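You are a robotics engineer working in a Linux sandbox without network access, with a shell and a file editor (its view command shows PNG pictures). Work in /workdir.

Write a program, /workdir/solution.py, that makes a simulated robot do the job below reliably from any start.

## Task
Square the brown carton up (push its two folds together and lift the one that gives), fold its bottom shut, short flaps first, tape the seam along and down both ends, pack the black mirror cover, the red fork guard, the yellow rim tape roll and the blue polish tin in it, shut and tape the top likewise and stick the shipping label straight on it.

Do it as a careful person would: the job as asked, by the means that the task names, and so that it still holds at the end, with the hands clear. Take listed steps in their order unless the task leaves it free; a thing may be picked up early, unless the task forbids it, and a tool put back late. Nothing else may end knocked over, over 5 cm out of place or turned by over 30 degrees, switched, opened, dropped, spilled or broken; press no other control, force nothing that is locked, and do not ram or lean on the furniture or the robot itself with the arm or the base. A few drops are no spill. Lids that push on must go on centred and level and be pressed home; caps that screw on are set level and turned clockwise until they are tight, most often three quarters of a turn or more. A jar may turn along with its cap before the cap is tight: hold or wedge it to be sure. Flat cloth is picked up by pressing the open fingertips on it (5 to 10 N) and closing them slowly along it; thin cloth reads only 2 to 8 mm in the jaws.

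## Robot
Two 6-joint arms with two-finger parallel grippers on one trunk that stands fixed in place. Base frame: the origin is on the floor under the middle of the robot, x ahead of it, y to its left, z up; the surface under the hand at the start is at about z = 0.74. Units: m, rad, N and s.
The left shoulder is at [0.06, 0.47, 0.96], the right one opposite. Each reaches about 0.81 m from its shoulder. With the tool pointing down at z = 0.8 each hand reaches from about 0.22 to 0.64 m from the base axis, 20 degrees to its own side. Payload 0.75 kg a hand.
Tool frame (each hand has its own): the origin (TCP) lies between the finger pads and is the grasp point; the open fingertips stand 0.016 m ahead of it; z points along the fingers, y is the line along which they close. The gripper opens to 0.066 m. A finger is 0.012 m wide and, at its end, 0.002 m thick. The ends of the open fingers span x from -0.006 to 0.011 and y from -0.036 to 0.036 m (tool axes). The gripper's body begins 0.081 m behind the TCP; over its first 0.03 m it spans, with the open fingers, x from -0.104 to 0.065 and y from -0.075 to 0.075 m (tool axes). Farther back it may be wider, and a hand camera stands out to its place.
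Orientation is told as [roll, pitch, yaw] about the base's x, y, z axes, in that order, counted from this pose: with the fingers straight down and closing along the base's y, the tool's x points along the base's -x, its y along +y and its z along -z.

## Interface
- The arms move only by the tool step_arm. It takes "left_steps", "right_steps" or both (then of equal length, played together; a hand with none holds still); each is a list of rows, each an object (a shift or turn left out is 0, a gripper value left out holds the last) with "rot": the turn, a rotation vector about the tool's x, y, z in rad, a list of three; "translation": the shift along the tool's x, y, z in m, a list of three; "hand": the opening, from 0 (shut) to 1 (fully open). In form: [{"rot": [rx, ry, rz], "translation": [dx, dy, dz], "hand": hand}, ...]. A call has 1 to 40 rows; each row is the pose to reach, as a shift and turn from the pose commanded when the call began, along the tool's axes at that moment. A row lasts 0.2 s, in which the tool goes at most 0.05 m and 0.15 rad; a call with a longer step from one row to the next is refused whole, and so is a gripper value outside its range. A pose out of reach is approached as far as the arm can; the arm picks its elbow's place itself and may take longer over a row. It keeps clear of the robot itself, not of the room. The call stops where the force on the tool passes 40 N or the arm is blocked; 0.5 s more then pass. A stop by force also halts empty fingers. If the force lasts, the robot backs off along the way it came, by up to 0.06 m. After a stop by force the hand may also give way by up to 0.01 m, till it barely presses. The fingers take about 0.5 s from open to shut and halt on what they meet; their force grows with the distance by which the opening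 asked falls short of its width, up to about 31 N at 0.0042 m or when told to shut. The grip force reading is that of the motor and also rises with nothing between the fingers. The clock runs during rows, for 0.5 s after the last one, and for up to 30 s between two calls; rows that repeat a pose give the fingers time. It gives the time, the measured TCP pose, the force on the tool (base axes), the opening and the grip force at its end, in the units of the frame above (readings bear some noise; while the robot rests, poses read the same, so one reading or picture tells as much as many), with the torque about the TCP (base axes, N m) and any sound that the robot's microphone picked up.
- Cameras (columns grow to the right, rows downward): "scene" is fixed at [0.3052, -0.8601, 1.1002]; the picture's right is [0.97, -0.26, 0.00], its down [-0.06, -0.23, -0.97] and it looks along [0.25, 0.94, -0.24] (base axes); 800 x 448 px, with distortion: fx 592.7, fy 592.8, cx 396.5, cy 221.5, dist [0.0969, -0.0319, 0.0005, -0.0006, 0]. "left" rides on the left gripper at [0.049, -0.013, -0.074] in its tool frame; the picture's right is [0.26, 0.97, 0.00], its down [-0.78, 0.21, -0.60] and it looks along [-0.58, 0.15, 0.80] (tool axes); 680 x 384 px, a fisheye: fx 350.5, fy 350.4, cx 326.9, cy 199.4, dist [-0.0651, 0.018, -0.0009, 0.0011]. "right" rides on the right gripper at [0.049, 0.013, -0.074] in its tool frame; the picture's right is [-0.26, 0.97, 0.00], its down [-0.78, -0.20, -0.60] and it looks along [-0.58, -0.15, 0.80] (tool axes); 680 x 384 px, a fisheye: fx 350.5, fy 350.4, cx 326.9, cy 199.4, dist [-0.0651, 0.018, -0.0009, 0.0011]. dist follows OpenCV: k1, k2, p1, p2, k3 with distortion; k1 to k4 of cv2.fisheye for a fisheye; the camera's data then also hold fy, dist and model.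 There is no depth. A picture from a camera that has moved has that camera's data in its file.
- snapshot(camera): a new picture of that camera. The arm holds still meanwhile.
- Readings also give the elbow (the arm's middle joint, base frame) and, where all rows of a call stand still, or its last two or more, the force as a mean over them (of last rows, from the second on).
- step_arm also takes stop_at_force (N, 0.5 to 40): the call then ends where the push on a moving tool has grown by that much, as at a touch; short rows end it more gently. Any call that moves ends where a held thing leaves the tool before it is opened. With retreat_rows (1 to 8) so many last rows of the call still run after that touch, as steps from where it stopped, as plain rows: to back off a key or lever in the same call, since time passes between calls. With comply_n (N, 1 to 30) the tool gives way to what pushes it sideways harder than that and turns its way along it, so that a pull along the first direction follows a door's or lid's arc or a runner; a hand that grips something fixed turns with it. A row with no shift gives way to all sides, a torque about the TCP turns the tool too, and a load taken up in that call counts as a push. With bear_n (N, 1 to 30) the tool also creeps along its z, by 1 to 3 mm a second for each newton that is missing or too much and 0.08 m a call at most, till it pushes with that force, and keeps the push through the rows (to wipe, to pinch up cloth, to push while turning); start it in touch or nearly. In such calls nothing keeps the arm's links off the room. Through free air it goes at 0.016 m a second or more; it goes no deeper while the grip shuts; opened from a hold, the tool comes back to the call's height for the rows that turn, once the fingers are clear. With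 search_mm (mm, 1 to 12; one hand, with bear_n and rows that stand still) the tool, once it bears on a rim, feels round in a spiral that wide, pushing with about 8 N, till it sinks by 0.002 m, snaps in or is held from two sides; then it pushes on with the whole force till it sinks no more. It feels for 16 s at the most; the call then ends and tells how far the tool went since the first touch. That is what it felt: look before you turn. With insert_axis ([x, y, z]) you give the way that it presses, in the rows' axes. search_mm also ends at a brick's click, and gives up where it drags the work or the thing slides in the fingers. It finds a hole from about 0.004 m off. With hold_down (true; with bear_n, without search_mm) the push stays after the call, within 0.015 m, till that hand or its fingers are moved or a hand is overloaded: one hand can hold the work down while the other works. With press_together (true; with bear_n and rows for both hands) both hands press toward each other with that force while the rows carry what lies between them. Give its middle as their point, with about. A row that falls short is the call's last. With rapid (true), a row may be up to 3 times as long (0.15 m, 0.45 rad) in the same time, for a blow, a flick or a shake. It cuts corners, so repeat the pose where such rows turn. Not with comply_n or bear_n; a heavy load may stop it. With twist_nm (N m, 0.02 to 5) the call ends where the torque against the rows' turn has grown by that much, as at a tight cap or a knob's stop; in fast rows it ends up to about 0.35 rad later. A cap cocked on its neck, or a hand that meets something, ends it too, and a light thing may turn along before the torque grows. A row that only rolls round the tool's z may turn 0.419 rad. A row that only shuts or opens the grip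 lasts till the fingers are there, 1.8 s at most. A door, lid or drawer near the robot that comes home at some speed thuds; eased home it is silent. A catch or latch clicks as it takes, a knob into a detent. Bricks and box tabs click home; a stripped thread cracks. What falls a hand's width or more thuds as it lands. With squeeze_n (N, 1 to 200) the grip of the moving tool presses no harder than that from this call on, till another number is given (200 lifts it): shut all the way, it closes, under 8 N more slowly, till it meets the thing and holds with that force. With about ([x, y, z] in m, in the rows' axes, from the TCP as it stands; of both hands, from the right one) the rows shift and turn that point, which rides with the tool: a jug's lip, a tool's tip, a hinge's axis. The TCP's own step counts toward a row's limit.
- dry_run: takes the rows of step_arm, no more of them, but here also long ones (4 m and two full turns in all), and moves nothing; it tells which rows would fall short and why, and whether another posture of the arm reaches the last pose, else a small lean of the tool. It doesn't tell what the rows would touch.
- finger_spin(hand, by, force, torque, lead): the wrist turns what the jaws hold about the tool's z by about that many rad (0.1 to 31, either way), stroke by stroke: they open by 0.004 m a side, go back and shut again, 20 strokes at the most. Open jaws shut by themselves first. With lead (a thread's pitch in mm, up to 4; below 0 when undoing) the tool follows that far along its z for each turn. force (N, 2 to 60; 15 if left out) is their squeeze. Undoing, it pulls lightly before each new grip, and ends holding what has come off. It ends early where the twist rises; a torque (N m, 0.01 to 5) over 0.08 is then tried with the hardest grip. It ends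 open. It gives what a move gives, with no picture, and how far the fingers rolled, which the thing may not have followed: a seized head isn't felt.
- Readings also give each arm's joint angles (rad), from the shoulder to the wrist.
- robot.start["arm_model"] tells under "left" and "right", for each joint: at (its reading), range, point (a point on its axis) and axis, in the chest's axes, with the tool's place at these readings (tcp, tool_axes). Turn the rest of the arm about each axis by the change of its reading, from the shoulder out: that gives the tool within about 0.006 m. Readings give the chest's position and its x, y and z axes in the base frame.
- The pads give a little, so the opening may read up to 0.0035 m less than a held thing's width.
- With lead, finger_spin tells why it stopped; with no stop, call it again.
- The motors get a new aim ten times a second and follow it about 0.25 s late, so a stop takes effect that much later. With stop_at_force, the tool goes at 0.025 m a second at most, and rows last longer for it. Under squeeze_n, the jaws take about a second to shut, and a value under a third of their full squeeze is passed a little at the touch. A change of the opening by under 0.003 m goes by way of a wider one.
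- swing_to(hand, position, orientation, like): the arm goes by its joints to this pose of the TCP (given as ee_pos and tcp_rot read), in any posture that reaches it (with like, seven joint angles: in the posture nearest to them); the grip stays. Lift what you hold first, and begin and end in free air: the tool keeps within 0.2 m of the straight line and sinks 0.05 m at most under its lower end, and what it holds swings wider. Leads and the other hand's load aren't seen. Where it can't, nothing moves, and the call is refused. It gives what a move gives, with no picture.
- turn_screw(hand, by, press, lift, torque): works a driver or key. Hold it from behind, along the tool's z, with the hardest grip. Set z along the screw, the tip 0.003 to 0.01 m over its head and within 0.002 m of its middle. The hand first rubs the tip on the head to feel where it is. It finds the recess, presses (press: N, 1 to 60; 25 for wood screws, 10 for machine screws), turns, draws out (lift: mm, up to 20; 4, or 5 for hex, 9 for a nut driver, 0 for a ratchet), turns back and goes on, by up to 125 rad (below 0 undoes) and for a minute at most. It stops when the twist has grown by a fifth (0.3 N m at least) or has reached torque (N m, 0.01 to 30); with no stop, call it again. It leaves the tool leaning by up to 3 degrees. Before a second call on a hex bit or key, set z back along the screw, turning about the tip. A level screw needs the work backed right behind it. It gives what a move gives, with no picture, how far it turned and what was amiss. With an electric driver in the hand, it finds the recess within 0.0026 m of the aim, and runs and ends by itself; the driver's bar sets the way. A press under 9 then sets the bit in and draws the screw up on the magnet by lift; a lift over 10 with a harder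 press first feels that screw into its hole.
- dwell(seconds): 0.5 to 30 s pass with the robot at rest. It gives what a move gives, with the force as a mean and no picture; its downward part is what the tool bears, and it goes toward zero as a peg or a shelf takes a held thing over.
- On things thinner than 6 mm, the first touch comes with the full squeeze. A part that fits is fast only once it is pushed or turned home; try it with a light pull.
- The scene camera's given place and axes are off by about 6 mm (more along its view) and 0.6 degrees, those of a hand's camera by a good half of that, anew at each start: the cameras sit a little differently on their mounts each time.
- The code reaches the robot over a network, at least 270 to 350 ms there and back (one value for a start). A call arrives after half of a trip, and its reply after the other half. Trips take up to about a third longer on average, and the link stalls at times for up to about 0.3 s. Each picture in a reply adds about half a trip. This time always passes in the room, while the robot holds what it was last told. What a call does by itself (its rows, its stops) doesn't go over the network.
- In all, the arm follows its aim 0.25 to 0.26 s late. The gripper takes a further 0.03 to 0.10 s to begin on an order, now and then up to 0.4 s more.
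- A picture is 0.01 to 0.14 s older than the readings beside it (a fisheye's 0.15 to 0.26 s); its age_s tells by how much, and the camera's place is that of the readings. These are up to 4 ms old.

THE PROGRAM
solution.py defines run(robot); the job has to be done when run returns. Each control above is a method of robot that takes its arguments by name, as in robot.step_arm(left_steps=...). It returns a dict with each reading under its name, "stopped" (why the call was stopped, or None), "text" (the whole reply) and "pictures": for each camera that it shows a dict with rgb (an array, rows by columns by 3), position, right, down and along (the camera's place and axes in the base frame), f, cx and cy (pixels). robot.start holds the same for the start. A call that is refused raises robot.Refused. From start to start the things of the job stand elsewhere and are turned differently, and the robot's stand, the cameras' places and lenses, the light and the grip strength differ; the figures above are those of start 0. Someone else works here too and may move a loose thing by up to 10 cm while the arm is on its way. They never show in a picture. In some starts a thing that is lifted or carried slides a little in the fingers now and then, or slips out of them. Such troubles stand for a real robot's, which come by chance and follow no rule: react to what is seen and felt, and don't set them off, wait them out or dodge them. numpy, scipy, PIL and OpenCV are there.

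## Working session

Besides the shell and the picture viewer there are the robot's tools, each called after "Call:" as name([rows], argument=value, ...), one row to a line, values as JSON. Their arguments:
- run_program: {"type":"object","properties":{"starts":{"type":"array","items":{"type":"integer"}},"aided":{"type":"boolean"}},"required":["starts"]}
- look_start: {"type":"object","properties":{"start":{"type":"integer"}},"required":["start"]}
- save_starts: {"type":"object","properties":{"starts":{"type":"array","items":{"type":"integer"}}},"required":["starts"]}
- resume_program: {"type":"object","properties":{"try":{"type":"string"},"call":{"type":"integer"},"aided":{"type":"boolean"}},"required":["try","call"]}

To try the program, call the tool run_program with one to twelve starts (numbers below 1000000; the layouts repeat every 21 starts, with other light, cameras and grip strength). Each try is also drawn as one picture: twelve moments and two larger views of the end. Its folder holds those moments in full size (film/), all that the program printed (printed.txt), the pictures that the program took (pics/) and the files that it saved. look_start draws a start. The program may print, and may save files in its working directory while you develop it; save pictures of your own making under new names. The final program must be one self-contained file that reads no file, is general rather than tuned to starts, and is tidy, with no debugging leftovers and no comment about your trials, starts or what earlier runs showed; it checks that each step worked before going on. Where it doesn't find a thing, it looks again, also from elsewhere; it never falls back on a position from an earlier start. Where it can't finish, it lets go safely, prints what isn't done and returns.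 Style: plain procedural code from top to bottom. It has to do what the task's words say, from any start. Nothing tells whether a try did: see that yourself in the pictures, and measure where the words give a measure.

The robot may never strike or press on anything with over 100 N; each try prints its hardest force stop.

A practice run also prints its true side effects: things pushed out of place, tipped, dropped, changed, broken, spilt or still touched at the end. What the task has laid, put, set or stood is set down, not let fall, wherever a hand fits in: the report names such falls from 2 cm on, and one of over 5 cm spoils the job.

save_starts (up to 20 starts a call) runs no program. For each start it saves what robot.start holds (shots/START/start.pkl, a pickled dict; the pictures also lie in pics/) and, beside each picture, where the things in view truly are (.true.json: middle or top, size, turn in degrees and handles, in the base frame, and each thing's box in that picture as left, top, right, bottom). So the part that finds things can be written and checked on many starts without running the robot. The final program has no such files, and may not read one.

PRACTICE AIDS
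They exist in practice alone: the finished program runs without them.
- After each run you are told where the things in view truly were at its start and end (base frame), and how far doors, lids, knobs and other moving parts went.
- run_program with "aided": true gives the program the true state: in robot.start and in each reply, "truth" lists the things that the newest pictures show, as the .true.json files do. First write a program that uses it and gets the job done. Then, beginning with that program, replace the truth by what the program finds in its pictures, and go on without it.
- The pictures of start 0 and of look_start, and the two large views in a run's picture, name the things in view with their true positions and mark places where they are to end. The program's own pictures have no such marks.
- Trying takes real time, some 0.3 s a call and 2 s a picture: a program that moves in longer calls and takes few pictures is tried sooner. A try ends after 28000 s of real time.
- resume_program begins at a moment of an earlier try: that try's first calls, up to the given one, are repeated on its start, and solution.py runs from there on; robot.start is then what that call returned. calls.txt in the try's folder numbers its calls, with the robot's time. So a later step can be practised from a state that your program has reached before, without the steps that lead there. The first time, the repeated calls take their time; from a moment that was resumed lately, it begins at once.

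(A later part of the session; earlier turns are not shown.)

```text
truly, at the start (base frame, m): brown carton middle [0.384, 0.068, 0.742], turned -93.0 degrees; black mirror cover middle [0.372, 0.258, 0.755], turned -28.0 degrees; brown carton inside top [0.34, 0.07, 0.818], turned -93.0 degrees; red fork guard middle [0.601, 0.461, 0.753], turned -139.0 degrees; yellow rim tape roll middle [0.288, 0.433, 0.75], turned 161.0 degrees; blue polish tin middle [0.515, 0.294, 0.754], turned -144.0 degrees; shipping label middle [0.617, -0.238, 0.815], turned -116.0 degrees; brown carton back bottom flap middle [0.287, -0.077, 0.751], turned to 0.0 degrees (shut 90.0, open 0.0); brown carton front bottom flap middle [0.296, 0.073, 0.742], turned to 0.0 degrees (shut 90.0, open 0.0); brown carton left bottom flap middle [0.301, 0.103, 0.748], turned to 0.0 degrees (shut 90.0, open 0.0); brown carton right bottom flap middle [0.289, -0.107, 0.744], turned to -0.0 degrees (shut 90.0, open 0.0); brown carton back wall middle [0.376, -0.082, 0.751], turned to 178.0 degrees (shut 90.0, open 0.0); brown carton left wall middle [0.386, 0.098, 0.748], turned to 2.0 degrees (shut 90.0, open 0.0); brown carton right wall middle [0.374, -0.112, 0.744], turned to 2.0 degrees (shut 90.0, open 0.0); brown carton back top flap middle [0.464, -0.087, 0.751], turned to 0.0 degrees (shut 90.0, open 0.0); brown carton front top flap middle [0.473, 0.062, 0.742], turned to 0.0 degrees (shut 90.0, open 0.0)
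truly, at the end (base frame, m): brown carton middle [0.397, 0.052, 0.792], turned -23.0 degrees; red fork guard middle [0.437, -0.042, 0.76], turned 72.0 degrees; yellow rim tape roll middle [-0.221, 0.338, 0.01], turned -72.0 degrees; shipping label middle [0.617, -0.238, 0.815], turned -116.0 degrees; red tape gun middle [0.412, -0.336, 0.769], turned 9.0 degrees; brown carton back top flap middle [0.336, -0.113, 0.874], turned to -36.6 degrees (shut 90.0, open 0.0); red tail lens middle [0.283, -0.665, 0.752], turned -90.0 degrees; red tail lamp middle [0.441, -0.654, 0.76], turned -90.0 degrees; brown carton front top flap middle [0.406, 0.073, 0.874], turned to -35.9 degrees (shut 90.0, open 0.0); red lamp lead middle [0.374, -0.708, 0.761]; brown carton back wall middle [0.344, -0.092, 0.792], turned to 92.4 degrees (shut 90.0, open 0.0); brown carton left top flap middle [0.272, 0.021, 0.877], turned to 0.0 degrees (shut 90.0, open 0.0); lead board middle [0.467, -0.692, 0.749], turned -90.0 degrees; brown carton right top flap middle [0.47, -0.061, 0.877], turned to -0.0 degrees (shut 90.0, open 0.0); orange indicator lens middle [0.283, -0.765, 0.754], turned -90.0 degrees
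truly, parts that move: brown carton back bottom flap turns from 90 (shut) to 0 (open) degrees: 0 at the start, -67.5 to 90.3 on the way, 90 at the end; brown carton front bottom flap turns from 90 (shut) to 0 (open) degrees: 0 at the start, -67.5 to 90.3 on the way, 90.2 at the end; brown carton left bottom flap turns from 90 (shut) to 0 (open) degrees: 0 at the start, 0 to 149 on the way, 89.9 at the end; brown carton right bottom flap turns from 90 (shut) to 0 (open) degrees: -0 at the start, -0 to 141.5 on the way, 89.9 at the end; brown carton back wall turns from 90 (shut) to 0 (open) degrees: 178 at the start, 45 to 178 on the way, 92.4 at the end; brown carton left wall turns from 90 (shut) to 0 (open) degrees: 2 at the start, 2 to 135 on the way, 87.6 at the end; brown carton right wall turns from 90 (shut) to 0 (open) degrees: 2 at the start, 2 to 135 on the way, 87.6 at the end; brown carton back top flap turns from 90 (shut) to 0 (open) degrees: 0 at the start, -67.9 to 0.7 on the way, -36.6 at the end
Stopped: the rim tape roll was not found. Not done: packing, folding the top, taping the top, labelling.

start 344: the program ran to its end; ended at 1018 s after 436 calls; force stops 0; side effects: none; picture: runs/089_start344/film.png
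truly, at the start (base frame, m): brown carton middle [0.49, 0.053, 0.742], turned -123.0 degrees; black mirror cover middle [0.343, 0.343, 0.755], turned -13.0 degrees; brown carton inside top [0.453, 0.077, 0.818], turned -123.0 degrees; red fork guard middle [0.377, 0.476, 0.753], turned -70.0 degrees; yellow rim tape roll middle [0.591, 0.287, 0.75], turned -38.0 degrees; blue polish tin middle [0.482, 0.354, 0.754], turned 43.0 degrees; shipping label middle [0.673, -0.221, 0.815], turned -116.0 degrees; brown carton back bottom flap middle [0.334, -0.024, 0.751], turned to 0.0 degrees (shut 90.0, open 0.0); brown carton right bottom flap middle [0.321, -0.051, 0.744], turned to -0.0 degrees (shut 90.0, open 0.0); brown carton back wall middle [0.408, -0.072, 0.751], turned to 178.0 degrees (shut 90.0, open 0.0); brown carton right wall middle [0.392, -0.098, 0.744], turned to 2.0 degrees (shut 90.0, open 0.0); brown carton front bottom flap middle [0.416, 0.102, 0.742], turned to 0.0 degrees (shut 90.0, open 0.0); brown carton left bottom flap middle [0.435, 0.125, 0.748], turned to 0.0 degrees (shut 90.0, open 0.0); brown carton back top flap middle [0.483, -0.121, 0.751], turned to 0.0 degrees (shut 90.0, open 0.0); brown carton left wall middle [0.507, 0.078, 0.748], turned to 2.0 degrees (shut 90.0, open 0.0); brown carton right top flap middle [0.463, -0.144, 0.744], turned to -0.0 degrees (shut 90.0, open 0.0)
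truly, at the end (base frame, m): brown carton middle [0.391, 0.045, 0.792], turned -21.0 degrees; shipping label middle [0.351, -0.056, 0.845], turned -112.0 degrees; red tape gun middle [0.431, -0.335, 0.769], turned -5.0 degrees; red tail lens middle [0.283, -0.665, 0.752], turned -90.0 degrees; brown carton back wall middle [0.34, -0.1, 0.792], turned to 91.7 degrees (shut 90.0, open 0.0); brown carton back top flap middle [0.354, -0.064, 0.843], turned to 90.3 degrees (shut 90.0, open 0.0); red lamp lead middle [0.374, -0.708, 0.761]; lead board middle [0.467, -0.692, 0.749], turned -90.0 degrees; brown carton right top flap middle [0.429, -0.053, 0.839], turned to 90.0 degrees (shut 90.0, open 0.0); orange indicator lens middle [0.283, -0.765, 0.754], turned -90.0 degrees
truly, parts that move: brown carton back bottom flap turns from 90 (shut) to 0 (open) degrees: 0 at the start, -67.7 to 90.3 on the way, 90 at the end; brown carton right bottom flap turns from 90 (shut) to 0 (open) degrees: -0 at the start, -0 to 141.4 on the way, 89.7 at the end; brown carton back wall turns from 90 (shut) to 0 (open) degrees: 178 at the start, 45.1 to 178 on the way, 91.7 at the end; brown carton right wall turns from 90 (shut) to 0 (open) degrees: 2 at the start, 2 to 134.9 on the way, 88.3 at the end; brown carton front bottom flap turns from 90 (shut) to 0 (open) degrees: 0 at the start, -68.3 to 90.3 on the way, 90 at the end; brown carton left bottom flap turns from 90 (shut) to 0 (open) degrees: 0 at the start, 0 to 147.1 on the way, 89.7 at the end; brown carton back top flap turns from 90 (shut) to 0 (open) degrees: 0 at the start, -68.1 to 90.3 on the way, 90.3 at the end; brown carton left wall turns from 90 (shut) to 0 (open) degrees: 2 at the start, 2 to 134.9 on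 the way, 88.3 at the end

start 345: the program ran to its end; ended at 1106 s after 455 calls; force stops 0; side effects: none; picture: runs/089_start345/film.png
truly, at the start (base frame, m): black mirror cover middle [0.297, 0.239, 0.755], turned 155.0 degrees; brown carton inside top [0.44, 0.127, 0.818], turned -102.0 degrees; red fork guard middle [0.407, 0.431, 0.753], turned -61.0 degrees; yellow rim tape roll middle [0.465, 0.293, 0.75], turned 30.0 degrees; blue polish tin middle [0.556, 0.282, 0.754], turned 104.0 degrees; shipping label middle [0.621, -0.235, 0.815], turned -85.0 degrees; brown carton back bottom flap middle [0.366, -0.01, 0.751], turned to 0.0 degrees (shut 90.0, open 0.0); brown carton left bottom flap middle [0.406, 0.165, 0.748], turned to 0.0 degrees (shut 90.0, open 0.0); brown carton back wall middle [0.453, -0.029, 0.751], turned to 178.0 degrees (shut 90.0, open 0.0); brown carton front bottom flap middle [0.396, 0.136, 0.742], turned to 0.0 degrees (shut 90.0, open 0.0); brown carton left wall middle [0.489, 0.148, 0.748], turned to 2.0 degrees (shut 90.0, open 0.0); brown carton back top flap middle [0.54, -0.047, 0.751], turned to 0.0 degrees (shut 90.0, open 0.0); brown carton left top flap middle [0.573, 0.13, 0.748], turned to 0.0 degrees (shut 90.0, open 0.0); brown carton front top flap middle [0.57, 0.1, 0.742], turned to 0.0 degrees (shut 90.0, open 0.0); red tape gun middle [0.382, -0.307, 0.769], turned 25.0 degrees
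truly, at the end (base frame, m): brown carton middle [0.379, 0.043, 0.792], turned -23.0 degrees; shipping label middle [0.334, -0.057, 0.845], turned -114.0 degrees; red tape gun middle [0.377, -0.32, 0.769], turned 14.0 degrees; red tail lamp middle [0.391, -0.654, 0.76], turned -90.0 degrees; red tail lens middle [0.233, -0.665, 0.752], turned -90.0 degrees; red lamp lead middle [0.324, -0.708, 0.761]; brown carton back wall middle [0.321, -0.1, 0.792], turned to 91.3 degrees (shut 90.0, open 0.0); brown carton back top flap middle [0.336, -0.064, 0.843], turned to 90.2 degrees (shut 90.0, open 0.0); lead board middle [0.417, -0.692, 0.749], turned -90.0 degrees; green lamp lead middle [0.454, -0.708, 0.761]; brown carton right top flap middle [0.413, -0.056, 0.839], turned to 90.0 degrees (shut 90.0, open 0.0); red plug middle [0.391, -0.759, 0.764], turned -90.0 degrees
truly, parts that move: brown carton back bottom flap turns from 90 (shut) to 0 (open) degrees: 0 at the start, -67.8 to 90.3 on the way, 90 at the end; brown carton left bottom flap turns from 90 (shut) to 0 (open) degrees: 0 at the start, 0 to 146.6 on the way, 89.7 at the end; brown carton back wall turns from 90 (shut) to 0 (open) degrees: 178 at the start, 45.4 to 178 on the way, 91.3 at the end; brown carton front bottom flap turns from 90 (shut) to 0 (open) degrees: 0 at the start, -68.1 to 90.3 on the way, 90 at the end; brown carton left wall turns from 90 (shut) to 0 (open) degrees: 2 at the start, 2 to 134.6 on the way, 88.7 at the end; brown carton back top flap turns from 90 (shut) to 0 (open) degrees: 0 at the start, -68 to 90.3 on the way, 90.2 at the end; brown carton left top flap turns from 90 (shut) to 0 (open) degrees: 0 at the start, 0 to 139.6 on the way, 90 at the end; brown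 carton front top flap turns from 90 (shut) to 0 (open) degrees: 0 at the start, -68.7 to 90.3 on the way, 90.3 at the end

start 346: the program ran to its end; ended at 1101 s after 454 calls; force stops 1, the hardest at 40 N; side effects: none; picture: runs/089_start346/film.png
truly, at the start (base frame, m): brown carton middle [0.28, 0.09, 0.742], turned -92.0 degrees; black mirror cover middle [0.605, 0.302, 0.755], turned 92.0 degrees; brown carton inside top [0.236, 0.091, 0.818], turned -92.0 degrees; red fork guard middle [0.392, 0.352, 0.753], turned 111.0 degrees; yellow rim tape roll middle [0.509, 0.228, 0.75], turned 40.0 degrees; blue polish tin middle [0.557, 0.44, 0.754], turned -116.0 degrees; shipping label middle [0.561, -0.272, 0.815], turned -87.0 degrees; brown carton back wall middle [0.276, -0.06, 0.751], turned to 178.0 degrees (shut 90.0, open 0.0); brown carton back top flap middle [0.364, -0.063, 0.751], turned to 0.0 degrees (shut 90.0, open 0.0); brown carton left wall middle [0.281, 0.12, 0.748], turned to 2.0 degrees (shut 90.0, open 0.0); brown carton back bottom flap middle [0.187, -0.057, 0.751], turned to 0.0 degrees (shut 90.0, open 0.0); brown carton front top flap middle [0.369, 0.087, 0.742], turned to 0.0 degrees (shut 90.0, open 0.0); brown carton front bottom flap middle [0.191, 0.093, 0.742], turned to 0.0 degrees (shut 90.0, open 0.0); brown carton left top flap middle [0.366, 0.117, 0.748], turned to 0.0 degrees (shut 90.0, open 0.0); brown carton left bottom flap middle [0.196, 0.123, 0.748], turned to 0.0 degrees (shut 90.0, open 0.0); red tape gun middle [0.356, -0.287, 0.769], turned 7.0 degrees
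truly, at the end (base frame, m): brown carton middle [0.384, 0.038, 0.792], turned -25.0 degrees; shipping label middle [0.338, -0.06, 0.845], turned -115.0 degrees; red tape gun middle [0.346, -0.288, 0.769], turned 7.0 degrees; red tail lamp middle [0.391, -0.654, 0.76], turned -90.0 degrees; red tail lens middle [0.233, -0.665, 0.752], turned -90.0 degrees; red lamp lead middle [0.324, -0.708, 0.761]; brown carton back wall middle [0.324, -0.103, 0.792], turned to 91.7 degrees (shut 90.0, open 0.0); brown carton back top flap middle [0.34, -0.069, 0.843], turned to 90.2 degrees (shut 90.0, open 0.0); lead board middle [0.417, -0.692, 0.749], turned -90.0 degrees; label feeder middle [0.588, -0.27, 0.777], turned -88.0 degrees; green indicator lamp middle [0.521, -0.654, 0.76], turned -90.0 degrees; green lamp lead middle [0.454, -0.708, 0.761]; brown carton right top flap middle [0.416, -0.062, 0.839], turned to 90.2 degrees (shut 90.0, open 0.0); red plug middle [0.391, -0.759, 0.764], turned -90.0 degrees; orange indicator lens middle [0.233, -0.765, 0.754], turned -90.0 degrees
truly, parts that move: brown carton back wall turns from 90 (shut) to 0 (open) degrees: 178 at the start, 46.6 to 178 on the way, 91.7 at the end; brown carton back top flap turns from 90 (shut) to 0 (open) degrees: 0 at the start, -69.4 to 90.3 on the way, 90.2 at the end; brown carton left wall turns from 90 (shut) to 0 (open) degrees: 2 at the start, 2 to 133.4 on the way, 88.3 at the end; brown carton back bottom flap turns from 90 (shut) to 0 (open) degrees: 0 at the start, -68.8 to 90.3 on the way, 90 at the end; brown carton front top flap turns from 90 (shut) to 0 (open) degrees: 0 at the start, -69.3 to 90.3 on the way, 90.3 at the end; brown carton front bottom flap turns from 90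 (shut) to 0 (open) degrees: 0 at the start, -69.5 to 90.3 on the way, 90 at the end; brown carton left top flap turns from 90 (shut) to 0 (open) degrees: 0 at the start, 0 to 139.9 on the way, 90 at the end; brown carton left bottom flap turns from 90 (shut) to 0 (open) degrees: 0 at the start, 0 to 146.3 on the way, 89.7 at the end

start 347: the program ran to its end; ended at 1128 s after 472 calls; force stops 0; side effects: none; picture: runs/089_start347/film.png
truly, at the start (base frame, m): brown carton middle [0.299, 0.18, 0.742], turned -89.0 degrees; black mirror cover middle [0.553, 0.352, 0.755], turned 3.0 degrees; brown carton inside top [0.254, 0.179, 0.818], turned -89.0 degrees; red fork guard middle [0.315, 0.454, 0.753], turned 25.0 degrees; yellow rim tape roll middle [0.622, 0.435, 0.75], turned -134.0 degrees; blue polish tin middle [0.534, 0.205, 0.754], turned -145.0 degrees; shipping label middle [0.588, -0.155, 0.815], turned -86.0 degrees; brown carton back wall middle [0.301, 0.03, 0.751], turned to 178.0 degrees (shut 90.0, open 0.0); brown carton right wall middle [0.301, 0.0, 0.744], turned to 2.0 degrees (shut 90.0, open 0.0); brown carton back bottom flap middle [0.212, 0.029, 0.751], turned to 0.0 degrees (shut 90.0, open 0.0); brown carton right bottom flap middle [0.216, -0.001, 0.744], turned to -0.0 degrees (shut 90.0, open 0.0); brown carton back top flap middle [0.39, 0.031, 0.751], turned to 0.0 degrees (shut 90.0, open 0.0); brown carton right top flap middle [0.386, 0.001, 0.744], turned to -0.0 degrees (shut 90.0, open 0.0); brown carton front bottom flap middle [0.21, 0.179, 0.742], turned to 0.0 degrees (shut 90.0, open 0.0); brown carton left wall middle [0.299, 0.21, 0.748], turned to 2.0 degrees (shut 90.0, open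 0.0); brown carton front top flap middle [0.388, 0.181, 0.742], turned to 0.0 degrees (shut 90.0, open 0.0)
truly, at the end (base frame, m): brown carton middle [0.375, 0.042, 0.792], turned -21.0 degrees; shipping label middle [0.333, -0.06, 0.845], turned -111.0 degrees; red tail lamp middle [0.391, -0.554, 0.76], turned -90.0 degrees; red tail lens middle [0.233, -0.565, 0.752], turned -90.0 degrees; red lamp lead middle [0.325, -0.608, 0.761]; red tape gun middle [0.371, -0.252, 0.769], turned 6.0 degrees; lead board middle [0.417, -0.592, 0.749], turned -90.0 degrees; green lamp lead middle [0.454, -0.608, 0.761]; red plug middle [0.391, -0.659, 0.764], turned -90.0 degrees; orange indicator lens middle [0.233, -0.665, 0.754], turned -90.0 degrees; green indicator lamp middle [0.521, -0.554, 0.76], turned -90.0 degrees; brown carton back wall middle [0.323, -0.103, 0.792], turned to 91.5 degrees (shut 90.0, open 0.0); brown carton back top flap middle [0.337, -0.067, 0.843], turned to 90.3 degrees (shut 90.0, open 0.0); brown carton right top flap middle [0.413, -0.056, 0.839], turned to 90.9 degrees (shut 90.0, open 0.0)
truly, parts that move: brown carton back wall turns from 90 (shut) to 0 (open) degrees: 178 at the start, 45.1 to 178 on the way, 91.5 at the end; brown carton right wall turns from 90 (shut) to 0 (open) degrees: 2 at the start, 2 to 134.9 on the way, 88.5 at the end; brown carton back bottom flap turns from 90 (shut) to 0 (open) degrees: 0 at the start, -69 to 90.3 on the way, 90 at the end; brown carton right bottom flap turns from 90 (shut) to 0 (open) degrees: -0 at the start, -0 to 140.6 on the way, 89.7 at the end; brown carton back top flap turns from 90 (shut) to 0 (open) degrees: 0 at the start, -69.4 to 90.3 on the way, 90.3 at the end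; brown carton right top flap turns from 90 (shut) to 0 (open) degrees: -0 at the start, -0 to 150.2 on the way, 90.9 at the end; brown carton front bottom flap turns from 90 (shut) to 0 (open) degrees: 0 at the start, -69.1 to 90.4 on the way, 90 at the end; brown carton left wall turns from 90 (shut) to 0 (open) degrees: 2 at the start, 2 to 134.9 on the way, 88.5 at the end

start 348: the program ran to its end; ended at 1035 s after 427 calls; force stops 0; side effects: none; picture: runs/089_start348/film.png
truly, at the start (base frame, m): black mirror cover middle [0.305, 0.249, 0.755], turned -178.0 degrees; brown carton inside top [0.387, 0.089, 0.818], turned -92.0 degrees; red fork guard middle [0.467, 0.389, 0.753], turned 66.0 degrees; yellow rim tape roll middle [0.312, 0.422, 0.75], turned 31.0 degrees; blue polish tin middle [0.316, 0.319, 0.754], turned -177.0 degrees; shipping label middle [0.657, -0.249, 0.815], turned -58.0 degrees; brown carton back bottom flap middle [0.337, -0.059, 0.751], turned to 0.0 degrees (shut 90.0, open 0.0); brown carton right bottom flap middle [0.34, -0.089, 0.744], turned to -0.0 degrees (shut 90.0, open 0.0); brown carton back wall middle [0.426, -0.062, 0.751], turned to 178.0 degrees (shut 90.0, open 0.0); brown carton front bottom flap middle [0.343, 0.091, 0.742], turned to 0.0 degrees (shut 90.0, open 0.0); brown carton right wall middle [0.425, -0.093, 0.744], turned to 2.0 degrees (shut 90.0, open 0.0); brown carton left bottom flap middle [0.348, 0.121, 0.748], turned to 0.0 degrees (shut 90.0, open 0.0); brown carton left wall middle [0.432, 0.118, 0.748], turned to 2.0 degrees (shut 90.0, open 0.0); brown carton back top flap middle [0.515, -0.066, 0.751], turned to 0.0 degrees (shut 90.0, open 0.0);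 brown carton right top flap middle [0.51, -0.095, 0.744], turned to -0.0 degrees (shut 90.0, open 0.0); brown carton front top flap middle [0.52, 0.084, 0.742], turned to 0.0 degrees (shut 90.0, open 0.0)
truly, at the end (base frame, m): brown carton middle [0.393, 0.032, 0.792], turned -23.0 degrees; shipping label middle [0.348, -0.069, 0.845], turned -113.0 degrees; red tape gun middle [0.394, -0.316, 0.769], turned 11.0 degrees; red tail lens middle [0.283, -0.665, 0.752], turned -90.0 degrees; brown carton back wall middle [0.336, -0.11, 0.792], turned to 91.5 degrees (shut 90.0, open 0.0); brown carton back top flap middle [0.351, -0.075, 0.843], turned to 90.2 degrees (shut 90.0, open 0.0); red lamp lead middle [0.374, -0.708, 0.761]; brown carton right top flap middle [0.427, -0.067, 0.839], turned to 90.0 degrees (shut 90.0, open 0.0); lead board middle [0.467, -0.692, 0.749], turned -90.0 degrees; orange indicator lens middle [0.283, -0.765, 0.754], turned -90.0 degrees
truly, parts that move: brown carton back bottom flap turns from 90 (shut) to 0 (open) degrees: 0 at the start, -67.6 to 90.3 on the way, 90 at the end; brown carton right bottom flap turns from 90 (shut) to 0 (open) degrees: -0 at the start, -0 to 140 on the way, 89.7 at the end; brown carton back wall turns from 90 (shut) to 0 (open) degrees: 178 at the start, 45 to 178 on the way, 91.5 at the end; brown carton front bottom flap turns from 90 (shut) to 0 (open) degrees: 0 at the start, -67.7 to 90.3 on the way, 90 at the end; brown carton right wall turns from 90 (shut) to 0 (open) degrees: 2 at the start, 2 to 135 on the way, 88.5 at the end; brown carton left bottom flap turns from 90 (shut) to 0 (open) degrees: 0 at the start, 0 to 147.8 on the way, 89.7 at the end; brown carton left wall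 turns from 90 (shut) to 0 (open) degrees: 2 at the start, 2 to 135 on the way, 88.5 at the end; brown carton back top flap turns from 90 (shut) to 0 (open) degrees: 0 at the start, -68.3 to 90.3 on the way, 90.2 at the end

start 349: the program ran to its end; ended at 1026 s after 402 calls; force stops 0; side effects: none; picture: runs/089_start349/film.png
truly, at the start (base frame, m): brown carton middle [0.361, 0.133, 0.742], turned -85.0 degrees; black mirror cover middle [0.515, 0.543, 0.755], turned 175.0 degrees; brown carton inside top [0.316, 0.129, 0.818], turned -85.0 degrees; red fork guard middle [0.318, 0.329, 0.753], turned -37.0 degrees; yellow rim tape roll middle [0.523, 0.417, 0.75], turned 155.0 degrees; blue polish tin middle [0.314, 0.492, 0.754], turned -142.0 degrees; shipping label middle [0.593, -0.215, 0.815], turned -70.0 degrees; brown carton back bottom flap middle [0.284, -0.024, 0.751], turned to 0.0 degrees (shut 90.0, open 0.0); brown carton back wall middle [0.373, -0.016, 0.751], turned to 178.0 degrees (shut 90.0, open 0.0); brown carton front bottom flap middle [0.272, 0.126, 0.742], turned to 0.0 degrees (shut 90.0, open 0.0); brown carton left bottom flap middle [0.274, 0.156, 0.748], turned to 0.0 degrees (shut 90.0, open 0.0); brown carton left wall middle [0.358, 0.163, 0.748], turned to 2.0 degrees (shut 90.0, open 0.0); brown carton back top flap middle [0.462, -0.009, 0.751], turned to 0.0 degrees (shut 90.0, open 0.0); brown carton front top flap middle [0.449, 0.14, 0.742], turned to 0.0 degrees (shut 90.0, open 0.0); brown carton left top flap middle [0.443, 0.17, 0.748], turned to 0.0 degrees (shut 90.0, open 0.0); red tape gun middle [0.349, -0.294, 0.769], turned 13.0 degrees
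truly, at the end (base frame, m): brown carton middle [0.389, 0.042, 0.792], turned -21.0 degrees; shipping label middle [0.346, -0.059, 0.845], turned -112.0 degrees; red tape gun middle [0.339, -0.295, 0.769], turned 12.0 degrees; red tail lamp middle [0.391, -0.604, 0.76], turned -90.0 degrees; red tail lens middle [0.233, -0.615, 0.752], turned -90.0 degrees; red lamp lead middle [0.324, -0.658, 0.761]; lead board middle [0.417, -0.642, 0.749], turned -90.0 degrees; green lamp lead middle [0.454, -0.658, 0.761]; green indicator lamp middle [0.521, -0.604, 0.76], turned -90.0 degrees; brown carton back wall middle [0.337, -0.103, 0.792], turned to 91.7 degrees (shut 90.0, open 0.0); red plug middle [0.391, -0.709, 0.764], turned -90.0 degrees; brown carton back top flap middle [0.351, -0.067, 0.843], turned to 90.3 degrees (shut 90.0, open 0.0); orange indicator lens middle [0.233, -0.715, 0.754], turned -90.0 degrees; brown carton right top flap middle [0.427, -0.057, 0.839], turned to 90.2 degrees (shut 90.0, open 0.0)
truly, parts that move: brown carton back bottom flap turns from 90 (shut) to 0 (open) degrees: 0 at the start, -68.2 to 90.3 on the way, 90 at the end; brown carton back wall turns from 90 (shut) to 0 (open) degrees: 178 at the start, 45 to 178 on the way, 91.7 at the end; brown carton front bottom flap turns from 90 (shut) to 0 (open) degrees: 0 at the start, -68.3 to 90.3 on the way, 90 at the end; brown carton left bottom flap turns from 90 (shut) to 0 (open) degrees: 0 at the start, 0 to 149.6 on the way, 89.7 at the end; brown carton left wall turns from 90 (shut) to 0 (open) degrees: 2 at the start, 2 to 135 on the way, 88.3 at the end; brown carton back top flap turns from 90 (shut) to 0 (open) degrees: 0 at the start, -68.6 to 90.3 on the way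, 90.3 at the end; brown carton front top flap turns from 90 (shut) to 0 (open) degrees: 0 at the start, -68.7 to 90.3 on the way, 90.3 at the end; brown carton left top flap turns from 90 (shut) to 0 (open) degrees: 0 at the start, 0 to 141.4 on the way, 90 at the end

start 353: the program ran to its end; ended at 1026 s after 419 calls; force stops 0; side effects: none; picture: runs/089_start353/film.png
truly, at the start (base frame, m): brown carton middle [0.382, 0.117, 0.742], turned -75.0 degrees; black mirror cover middle [0.26, 0.344, 0.755], turned 123.0 degrees; brown carton inside top [0.339, 0.105, 0.818], turned -75.0 degrees; red fork guard middle [0.588, 0.49, 0.753], turned 174.0 degrees; yellow rim tape roll middle [0.381, 0.337, 0.75], turned -26.0 degrees; blue polish tin middle [0.569, 0.293, 0.754], turned -117.0 degrees; shipping label middle [0.537, -0.187, 0.815], turned -92.0 degrees; brown carton back bottom flap middle [0.337, -0.051, 0.751], turned to 0.0 degrees (shut 90.0, open 0.0); brown carton front bottom flap middle [0.297, 0.093, 0.742], turned to 0.0 degrees (shut 90.0, open 0.0); brown carton back wall middle [0.422, -0.027, 0.751], turned to 178.0 degrees (shut 90.0, open 0.0); brown carton left bottom flap middle [0.293, 0.123, 0.748], turned to 0.0 degrees (shut 90.0, open 0.0); brown carton left wall middle [0.374, 0.146, 0.748], turned to 2.0 degrees (shut 90.0, open 0.0); brown carton back top flap middle [0.508, -0.004, 0.751], turned to 0.0 degrees (shut 90.0, open 0.0); brown carton front top flap middle [0.468, 0.141, 0.742], turned to 0.0 degrees (shut 90.0, open 0.0); brown carton left top flap middle [0.456, 0.169, 0.748], turned to 0.0 degrees (shut 90.0, open 0.0); label feeder middle [0.563, -0.188, 0.777], turned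 -92.0 degrees
truly, at the end (base frame, m): brown carton middle [0.384, 0.038, 0.792], turned -23.0 degrees; shipping label middle [0.341, -0.064, 0.845], turned -113.0 degrees; red tape gun middle [0.39, -0.314, 0.769], turned 3.0 degrees; red tail lamp middle [0.391, -0.604, 0.76], turned -90.0 degrees; red tail lens middle [0.233, -0.615, 0.752], turned -90.0 degrees; red lamp lead middle [0.324, -0.658, 0.761]; lead board middle [0.417, -0.642, 0.749], turned -90.0 degrees; green lamp lead middle [0.454, -0.658, 0.761]; brown carton back wall middle [0.328, -0.105, 0.792], turned to 91.6 degrees (shut 90.0, open 0.0); green indicator lamp middle [0.521, -0.604, 0.76], turned -90.0 degrees; brown carton back top flap middle [0.342, -0.07, 0.843], turned to 90.2 degrees (shut 90.0, open 0.0); red plug middle [0.391, -0.709, 0.764], turned -90.0 degrees; orange indicator lens middle [0.233, -0.715, 0.754], turned -90.0 degrees; brown carton right top flap middle [0.419, -0.061, 0.839], turned to 90.1 degrees (shut 90.0, open 0.0); label feeder middle [0.564, -0.187, 0.777], turned -92.0 degrees
truly, parts that move: brown carton back bottom flap turns from 90 (shut) to 0 (open) degrees: 0 at the start, -68.6 to 90.3 on the way, 90 at the end; brown carton front bottom flap turns from 90 (shut) to 0 (open) degrees: 0 at the start, -68.8 to 90.3 on the way, 90 at the end; brown carton back wall turns from 90 (shut) to 0 (open) degrees: 178 at the start, 45 to 178 on the way, 91.6 at the end; brown carton left bottom flap turns from 90 (shut) to 0 (open) degrees: 0 at the start, 0 to 148.1 on the way, 89.7 at the end; brown carton left wall turns from 90 (shut) to 0 (open) degrees: 2 at the start, 2 to 135 on the way, 88.4 at the end; brown carton back top flap turns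 from 90 (shut) to 0 (open) degrees: 0 at the start, -68.5 to 90.3 on the way, 90.2 at the end; brown carton front top flap turns from 90 (shut) to 0 (open) degrees: 0 at the start, -69.2 to 90.3 on the way, 90.3 at the end; brown carton left top flap turns from 90 (shut) to 0 (open) degrees: 0 at the start, 0 to 140.9 on the way, 89.9 at the end

start 374: the program ran to its end; ended at 1024 s after 423 calls; force stops 0; side effects: none; picture: runs/089_start374/film.png
truly, at the start (base frame, m): brown carton middle [0.382, 0.117, 0.742], turned -75.0 degrees; black mirror cover middle [0.26, 0.344, 0.755], turned 123.0 degrees; brown carton inside top [0.339, 0.105, 0.818], turned -75.0 degrees; red fork guard middle [0.587, 0.49, 0.753], turned 174.0 degrees; yellow rim tape roll middle [0.381, 0.337, 0.75], turned -26.0 degrees; blue polish tin middle [0.569, 0.293, 0.754], turned -117.0 degrees; shipping label middle [0.537, -0.187, 0.815], turned -92.0 degrees; brown carton back bottom flap middle [0.337, -0.051, 0.751], turned to 0.0 degrees (shut 90.0, open 0.0); brown carton front bottom flap middle [0.297, 0.094, 0.742], turned to 0.0 degrees (shut 90.0, open 0.0); brown carton right bottom flap middle [0.349, -0.079, 0.744], turned to -0.0 degrees (shut 90.0, open 0.0); brown carton left bottom flap middle [0.293, 0.124, 0.748], turned to 0.0 degrees (shut 90.0, open 0.0); brown carton back wall middle [0.422, -0.027, 0.751], turned to 178.0 degrees (shut 90.0, open 0.0); brown carton right wall middle [0.431, -0.056, 0.744], turned to 2.0 degrees (shut 90.0, open 0.0); brown carton left wall middle [0.374, 0.146, 0.748], turned to 2.0 degrees (shut 90.0, open 0.0); brown carton back top flap middle [0.508, -0.004, 0.751], turned to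 0.0 degrees (shut 90.0, open 0.0); brown carton right top flap middle [0.512, -0.034, 0.744], turned to -0.0 degrees (shut 90.0, open 0.0)
truly, at the end (base frame, m): brown carton middle [0.383, 0.039, 0.792], turned -23.0 degrees; shipping label middle [0.34, -0.063, 0.845], turned -114.0 degrees; red tape gun middle [0.391, -0.314, 0.769], turned 3.0 degrees; red tail lamp middle [0.391, -0.604, 0.76], turned -90.0 degrees; red tail lens middle [0.233, -0.615, 0.752], turned -90.0 degrees; red lamp lead middle [0.325, -0.658, 0.761]; lead board middle [0.417, -0.642, 0.749], turned -90.0 degrees; green lamp lead middle [0.454, -0.658, 0.761]; green indicator lamp middle [0.521, -0.604, 0.76], turned -90.0 degrees; brown carton back wall middle [0.326, -0.103, 0.792], turned to 91.6 degrees (shut 90.0, open 0.0); red plug middle [0.391, -0.709, 0.764], turned -90.0 degrees; brown carton back top flap middle [0.341, -0.068, 0.843], turned to 90.2 degrees (shut 90.0, open 0.0); orange indicator lens middle [0.233, -0.715, 0.754], turned -90.0 degrees; brown carton right top flap middle [0.417, -0.06, 0.839], turned to 90.0 degrees (shut 90.0, open 0.0); label feeder middle [0.565, -0.187, 0.777], turned -92.0 degrees
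truly, parts that move: brown carton back bottom flap turns from 90 (shut) to 0 (open) degrees: 0 at the start, -68.2 to 90.3 on the way, 90 at the end; brown carton front bottom flap turns from 90 (shut) to 0 (open) degrees: 0 at the start, -68.4 to 90.3 on the way, 90 at the end; brown carton right bottom flap turns from 90 (shut) to 0 (open) degrees: -0 at the start, -0 to 140.4 on the way, 89.7 at the end; brown carton left bottom flap turns from 90 (shut) to 0 (open) degrees: 0 at the start, 0 to 147.3 on the way, 89.7 at the end; brown carton back wall turns from 90 (shut) to 0 (open) degrees: 178 at the start, 46.7 to 178 on the way, 91.6 at the end; brown carton right wall turns from 90 (shut) to 0 (open) degrees: 2 at the start, 2 to 133.3 on the way, 88.4 at the end; brown carton left wall turns from 90 (shut) to 0 (open) degrees: 2 at the start, 2 to 133.3 on the way, 88.4 at the end; brown carton back top flap turns from 90 (shut) to 0 (open) degrees: 0 at the start, -67.3 to 90.3 on the way, 90.2 at the end
```

```bash
cd /workdir && cp solution.py old/final_089.py && cp -r src old/src_089 && cat runs/089_start341/printed.txt; tail -25 runs/089_start341/calls.txt | cut -c1-200; ls runs/089_start341/pics | tail -12; echo; cat runs/089_start343/printed.txt; tail -50 runs/089_start343/calls.txt | cut -c1-200; ls runs/089_start343/pics | tail -30
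```

```text
Stopped: the label was not found. Not done: labelling.
401 959.5 s step_arm
402 959.9 s snapshot
403 962.5 s swing_to
404 963.9 s step_arm
405 964.3 s snapshot
406 966.5 s swing_to
407 969.6 s swing_to
408 971.0 s step_arm
409 971.3 s snapshot
410 976.2 s swing_to
411 977.7 s step_arm
412 978.0 s snapshot
413 984.2 s swing_to
414 985.6 s step_arm
415 985.9 s snapshot
416 987.9 s swing_to
417 989.3 s step_arm
418 989.6 s snapshot
419 991.8 s swing_to
420 993.2 s step_arm
421 993.6 s snapshot
422 994.8 s step_arm
423 995.8 s step_arm
424 996.9 s swing_to
425 999.0 s swing_to
457_right.json
457_right.png
461_right.json
461_right.png
464_right.json
464_right.png
467_right.json
467_right.png
470_right.json
470_right.png
474_right.json
474_right.png

Stopped: the rim tape roll was not found. Not done: packing, folding the top, taping the top, labelling.
288 650.0 s snapshot
289 651.5 s swing_to
290 652.9 s step_arm
291 653.2 s snapshot
292 655.0 s swing_to
293 656.4 s step_arm
294 656.7 s snapshot
295 658.5 s swing_to
296 659.9 s step_arm
297 660.2 s snapshot
298 662.0 s swing_to
299 663.4 s step_arm
300 663.8 s snapshot
301 665.5 s swing_to
302 666.9 s step_arm
303 667.2 s snapshot
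304 669.1 s swing_to
305 670.5 s step_arm
306 670.8 s snapshot
307 672.7 s swing_to
308 674.1 s step_arm
309 674.4 s snapshot
310 676.4 s swing_to
311 677.8 s step_arm
312 678.1 s snapshot
313 680.1 s swing_to
314 681.5 s step_arm
315 681.8 s snapshot
316 684.6 s swing_to
317 686.0 s step_arm
318 686.3 s snapshot
319 688.2 s swing_to
320 689.7 s step_arm
321 690.0 s snapshot
322 692.2 s swing_to
323 693.6 s step_arm
324 694.0 s snapshot
325 695.7 s swing_to
326 697.1 s step_arm
327 697.4 s snapshot
328 699.6 s swing_to
329 701.0 s step_arm
330 701.4 s snapshot
331 703.5 s swing_to
332 704.9 s step_arm
333 705.2 s snapshot
334 706.4 s step_arm
335 707.5 s step_arm
336 708.5 s swing_to
337 710.4 s swing_to
334_left.json
334_left.png
337_left.json
337_left.png
340_left.json
340_left.png
343_left.json
343_left.png
346_left.json
346_left.png
349_left.json
349_left.png
353_left.json
353_left.png
356_left.json
356_left.png
359_left.json
359_left.png
362_left.json
362_left.png
365_left.json
365_left.png
368_left.json
368_left.png
371_left.json
371_left.png
374_left.json
374_left.png
377_left.json
377_left.png
```

```bash
cd /workdir && cat src/f_pack.py
```

```text
# ---------------------------------------------------------------- packing

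def clearance(pose, points):
    """How far the hand stays from some points; below 0 where they are inside it."""
    local = (points - pose[0]) @ pose[1]
    beyond = np.array([np.maximum(low - local, local - high) for low, high in HAND_BLOCKS])
    return (np.linalg.norm(np.maximum(beyond, 0), axis=2) + np.minimum(beyond.max(2), 0)).min()


def stand_edges():
    return np.concatenate([np.linspace(vec(STAND_FRONT, -0.1, z), vec(STAND_FRONT, 0.7, z), 80) for z in (STAND_TOP, STAND_TOP - 0.02)])


def plan_grasp(box, thing, offset, placing, tried):
    """The poses that take a thing off the table, in another way than those tried: the grasp, drawn back along the fingers, and high above."""
    solids = standing_shape(numbers(box), box.at[2])
    edges = [np.linspace(a, b, 12) for solid in solids for a, b in combinations(solid, 2)]
    points = np.concatenate(edges + [stand_edges()])
    plans = []
    for lean, aside, x in product((20, 30, 40), (0, 10, -10, 18, -18), [thing.along, -thing.along] if offset else map(level, range(0, 360, 20))):
        grasp = vec(*(thing.at - offset * x)[:2], TABLE + 0.022 + abs(aside) / 3000), turn(x, aside) @ inward(x, 90 - lean)
        back = shifted(grasp, -0.08 * grasp[1][:, 2])
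        poses = [grasp, back, (vec(*back[0][:2], 0.96), back[1])]
        clear = min(clearance(between(a, b, t), points) for a, b in zip(poses, poses[1:]) for t in (0, 0.3, 0.6))
        again = any(np.linalg.norm(grasp[0] - p) < 0.01 and np.linalg.norm(rotvec(grasp[1].T @ R)) < 0.15 for p, R in tried)
        liking = 0.001 * (x @ box.n) - 0.002 * lean - 0.003 * abs(aside) - 0.1 * again
        plans.append((5 * min(clear, 0.02) + 10 * min(clear, 0.006) + min(room("left", poses + placing)[0], 0.15) + liking, poses))
    return max(plans, key=lambda plan: plan[0])[1]


def draw_out(thing, height):
    """Drag a thing under the fingertips away from the stand."""
    top = vec(max(thing.at[0], STAND_FRONT + 0.02), thing.at[1], TABLE + height)
    above, near, *dragging, off = [(*placed(BACK_EDGE, inward(X, 58) @ ROLLED, top + out * X + lift * Z), -push * Z) for out, lift, push in (
        (0.06, 0.1, 0), (0.01, 0.02, 0), (0, 0, 0), (0, 0, 4), (0.07, 0, 4), (0.07, 0, 0), (0.08, 0.05, 0))]
    travel("left", above, near, *dragging)
    move("left", near, grip=0, pace=0.02)
    move("left", *dragging, off, pace=0.008)


def lies_inside(box, test):
    """Look whether a thing of this colour lies in the open carton."""
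    view, = look_at(vec(*box.at[:2], UPRIGHT - 0.05), {"left": box.angle + 90}, 85, 0.34)
    return any(p.length > 0.04 and abs((p.at - box.at) @ box.d) < LONG and abs((p.at - box.at) @ box.n) < SHORT
               for p in patches(view, is_jet if test is is_black else test, 0.77))


def pack_one(box, name, test, size, offset, along, roll, height):
    """Take one thing off the table, `offset` from its middle, and set it down in the carton, `along` from the middle toward the near end."""
    R = turn(box.n, roll) @ inward(box.n, 70)
    inside = vec(*box.at[:2], height) + along * box.d - 0.025 * box.n
    above = inside - 0.25 * along * box.d
    placing = [(vec(*above[:2], 0.96), R), (above + 0.01 * Z, R), (inside, R)]
    places = [(0.34, 0.34), (0.24, 0.42), (0.5, 0.44), (0.56, 0.25), (0.24, 0.27), (0.36, 0.52), (0.62, 0.08), (0.66, 0.42), (0.3, 0.2),
              (0.42, 0.22), (0.55, 0.56), (0.24, 0.54)]
    tried = []
    for _ in range(7):
        thing = seek("left", name, partial(spot_good, test=test, size=size), places, 0.185 + 0.65 * size[0])
        grasp, back, high = plan_grasp(box, thing, offset, placing, tried)
        if min(clearance(between(grasp, back, t), stand_edges()) for t in (0, 0.3, 0.6)) < 0.003:
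            draw_out(thing, size[2])
            continue
        travel("left", high, back, grasp, back, high, *placing)
        move("left", back, grip=1, rest=1)
        if not still_there(see("left"), thing):
            continue
        tried.append(grasp)
        if move("left", grasp, pace=0.01, rest=1):
            set_grip("left", 0, squeeze_n=15)
        taken = holds("left") and width("left") < OPENING - 0.004
        if taken and move("left", back, pace=0.015) and move("left", high, placing[0]) and holds("left"):
            move("left", *placing[1:], pace=0.015, rest=1)
            if holds("left") and where("left")[0][2] < UPRIGHT - 0.035:
                set_grip("left", min(1.0, (width("left") + 0.012) / OPENING), squeeze_n=200)
                move("left", shifted(placing[1], 0.01 * Z), placing[0], pace=0.02)
                return
        if not taken:
            set_grip("left", 1, squeeze_n=200)
        move("left", (vec(*aim("left")[0][:2], 0.96), aim("left")[1]), pace=0.02)
        lost = taken and not holds("left")
        if taken and not lost:
            move("left", high, back, grasp, pace=0.02)
        set_grip("left", 1, squeeze_n=200)
        if lost and lies_inside(box, test):
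            return
    raise Trouble(f"the {name} could not be put in")


def pack(box):
    """Put the long things across the carton's ends, the roll between them and the tin on the roll."""
    park("right")
    pack_one(box, "mirror cover", is_black, (0.102, 0.049, 0.03), 0.012, 0.042, 12, 0.779)
    pack_one(box, "fork guard", is_red, (0.13, 0.042, 0.025), 0.024, -0.06, -25, 0.778)
    pack_one(box, "rim tape roll", is_yellow, (0.056, 0.056, 0.02), 0.0, -0.01, 0, 0.776)
    pack_one(box, "polish tin", is_blue, (0.056, 0.056, 0.028), 0.0, -0.01, 0, 0.792)
    return refind(box)


# ---------------------------------------------------------------- the label

def tab_pose(point, along, slope):
    """The right fingertips at a point, pointing along the label and closing from above and below."""
    return placed(TIP, tool_axes(leaning(along, -Z, slope), np.cross(Z, along)), point)


def spot_label(view):
    return spot(view, is_white, 0.815, 0.114, 0.076)


def taking(label, twist):
    """The poses that take the label, the hand turned by `twist` from its length: above its end, before it, astride it, and up."""
    along = label.along * np.sign(label.along[0])
    stages = (-0.015, 0.053), (-0.015, 0.003), (0.012, 0.003), (0.012, 0.043), (0, 0.14), (-0.03, 0.24)
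    return [tab_pose(label.at + (u - 0.057) * along + z * Z, turn(Z, twist) @ along, 40) for u, z in stages]


def take_label():
    """Pinch the end of the label that stands out of its feeder and lift it off, with the wrist never quite straight."""
    for _ in range(3):
        label = seek("right", "label", spot_label, [(0.58, -0.22), (0.68, -0.24), (0.56, -0.34), (0.56, -0.1), (0.45, -0.25)], 0.26)
        ways = [taking(label, twist) for twist in (0, -4, 4, -8, 8, -12, 12)]
        above, *way = max(ways, key=lambda way: min(0.18, *[abs(q[4]) for q in joint_path("right", way, None)]))
        travel("right", shifted(above, 0.02 * Z), *way)
        move("right", above, grip=0.5, rest=1)
        if share_of(is_white, see("right"), label, 0.7) > 0.5 and move("right", *way[:2], pace=0.008, rest=1):
            set_grip("right", 0)
            move("right", *way[2:4], pace=0.008)
            move("right", way[4], pace=0.02)
            return
    raise Trouble("the label could not be taken")


def held_label(x, pose):
    """Corners of the label in the hand; x holds how far it stands out, its shift to the side, its turn and how it droops."""
    tip, side, along = pose[0] + pose[1] @ TIP, pose[1][:, 0], pose[1][:, 2]
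    along, side = leaning(along, side, x[2]), leaning(side, -along, x[2])
    down = np.cross(along, side) * np.sign(np.cross(along, side) @ -Z)
    start = tip + x[1] * side
    return np.array([start + x[0] * t * leaning(along, down, x[3] * t ** 0.5) + s * 0.038 * side for t in (0.15, 0.55, 1) for s in (1, -1)])


def sight_label(box, target):
    """The numbers of held_label as the left camera sees it about at `target`, or None."""
    for azimuth, elevation in ((130, 50), (100, 60), (150, 40)):
        views = look_at(target, {"left": box.angle + azimuth}, elevation, 0.24)
        for turned in (0, 15, -15):
            x = fit_shape(views, lambda x: [held_label(x, where("right"))], [0.107, 0, turned, 13], [0.015, 0.025, 12, 4], is_white)
            if x is not None:
                return x
    return None


def dab_pose(box, point, lift, push=0.0):
    """The left fingertips on the label, one beside the other along the seam."""
    return *placed(CAMERA_EDGE, inward(box.n, 52), point + lift * Z), -push * Z


def stick_label(box):
    """Lay the label along the right long flap, its far end first, and press it on all over."""
    middle, along = box.at - 0.036 * box.n + CARD / 2 * Z, -box.d
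    hover = tab_pose(middle - 0.025 * along + 0.105 * Z, along, 32)
    park("left")
    for _ in range(3):
        take_label()
        move("right", *joint_way("right", shifted(hover, 0.09 * Z)), hover, pace=0.02, rest=1)
        x = sight_label(box, middle + 0.02 * along + 0.06 * Z)
        if x is not None:
            break
        set_grip("right", 1)
    else:
        raise Trouble("the label does not stay in the fingers")

    def laying(height, back=0.0):
        reach = np.sqrt((x[0] - 0.001) ** 2 - min(height, 0.072) ** 2) + back
        point = middle + (0.057 - reach) * along - x[1] * np.cross(Z, along) + height * Z
        return placed(TIP, tab_pose(point, along, 32)[1] @ turn(Y, -x[2]), point)

    far = middle + 0.035 * along
    travel("left", dab_pose(box, far + 0.09 * box.n, 0.08), dab_pose(box, far, 0))
    move("right", *[laying(height) for height in (0.09, 0.075, 0.06, 0.045, 0.025, 0.012)], pace=0.008, rest=1)
    move("left", dab_pose(box, far, 0.03), grip=0)
    move("left", dab_pose(box, far, 0), dab_pose(box, far, 0, 5), pace=0.012, rest=1)
    set_grip("right", 0.15)
    move("right", laying(0.016, 0.015), laying(0.032, 0.035), pace=0.006)
    move("right", tab_pose(middle - 0.09 * along - 0.03 * box.n + 0.11 * Z, along, 55))
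    move("left", dab_pose(box, far, 0), dab_pose(box, far, 0.02), pace=0.012)
    move("left", dab_pose(box, far + 0.12 * box.n, 0.06))
    park("right")
    move("left", dab_pose(box, middle, 0.02), grip=0.4)
    for v in (0, -0.026, 0.026):
        dabs = [dab_pose(box, middle + u * along + v * box.n, *stage)
                for u in (0.029, 0, -0.029) for stage in ((0.015,), (0, 1), (0, 7), (0, 7), (0,), (0.015,))]
        if not any(move("left", *dabs, pace=0.012) for _ in range(3)):
            raise Trouble("the label could not be pressed on all over")
    view, = look_at(middle, {"left": -70}, 70, 0.26)
    label = spot(view, is_white, middle[2], 0.114, 0.076)
    if not label or np.linalg.norm(label.at - middle) > 0.03 or abs(label.along @ box.n) > 0.1:
        raise Trouble("the label does not lie straight on the carton")
```

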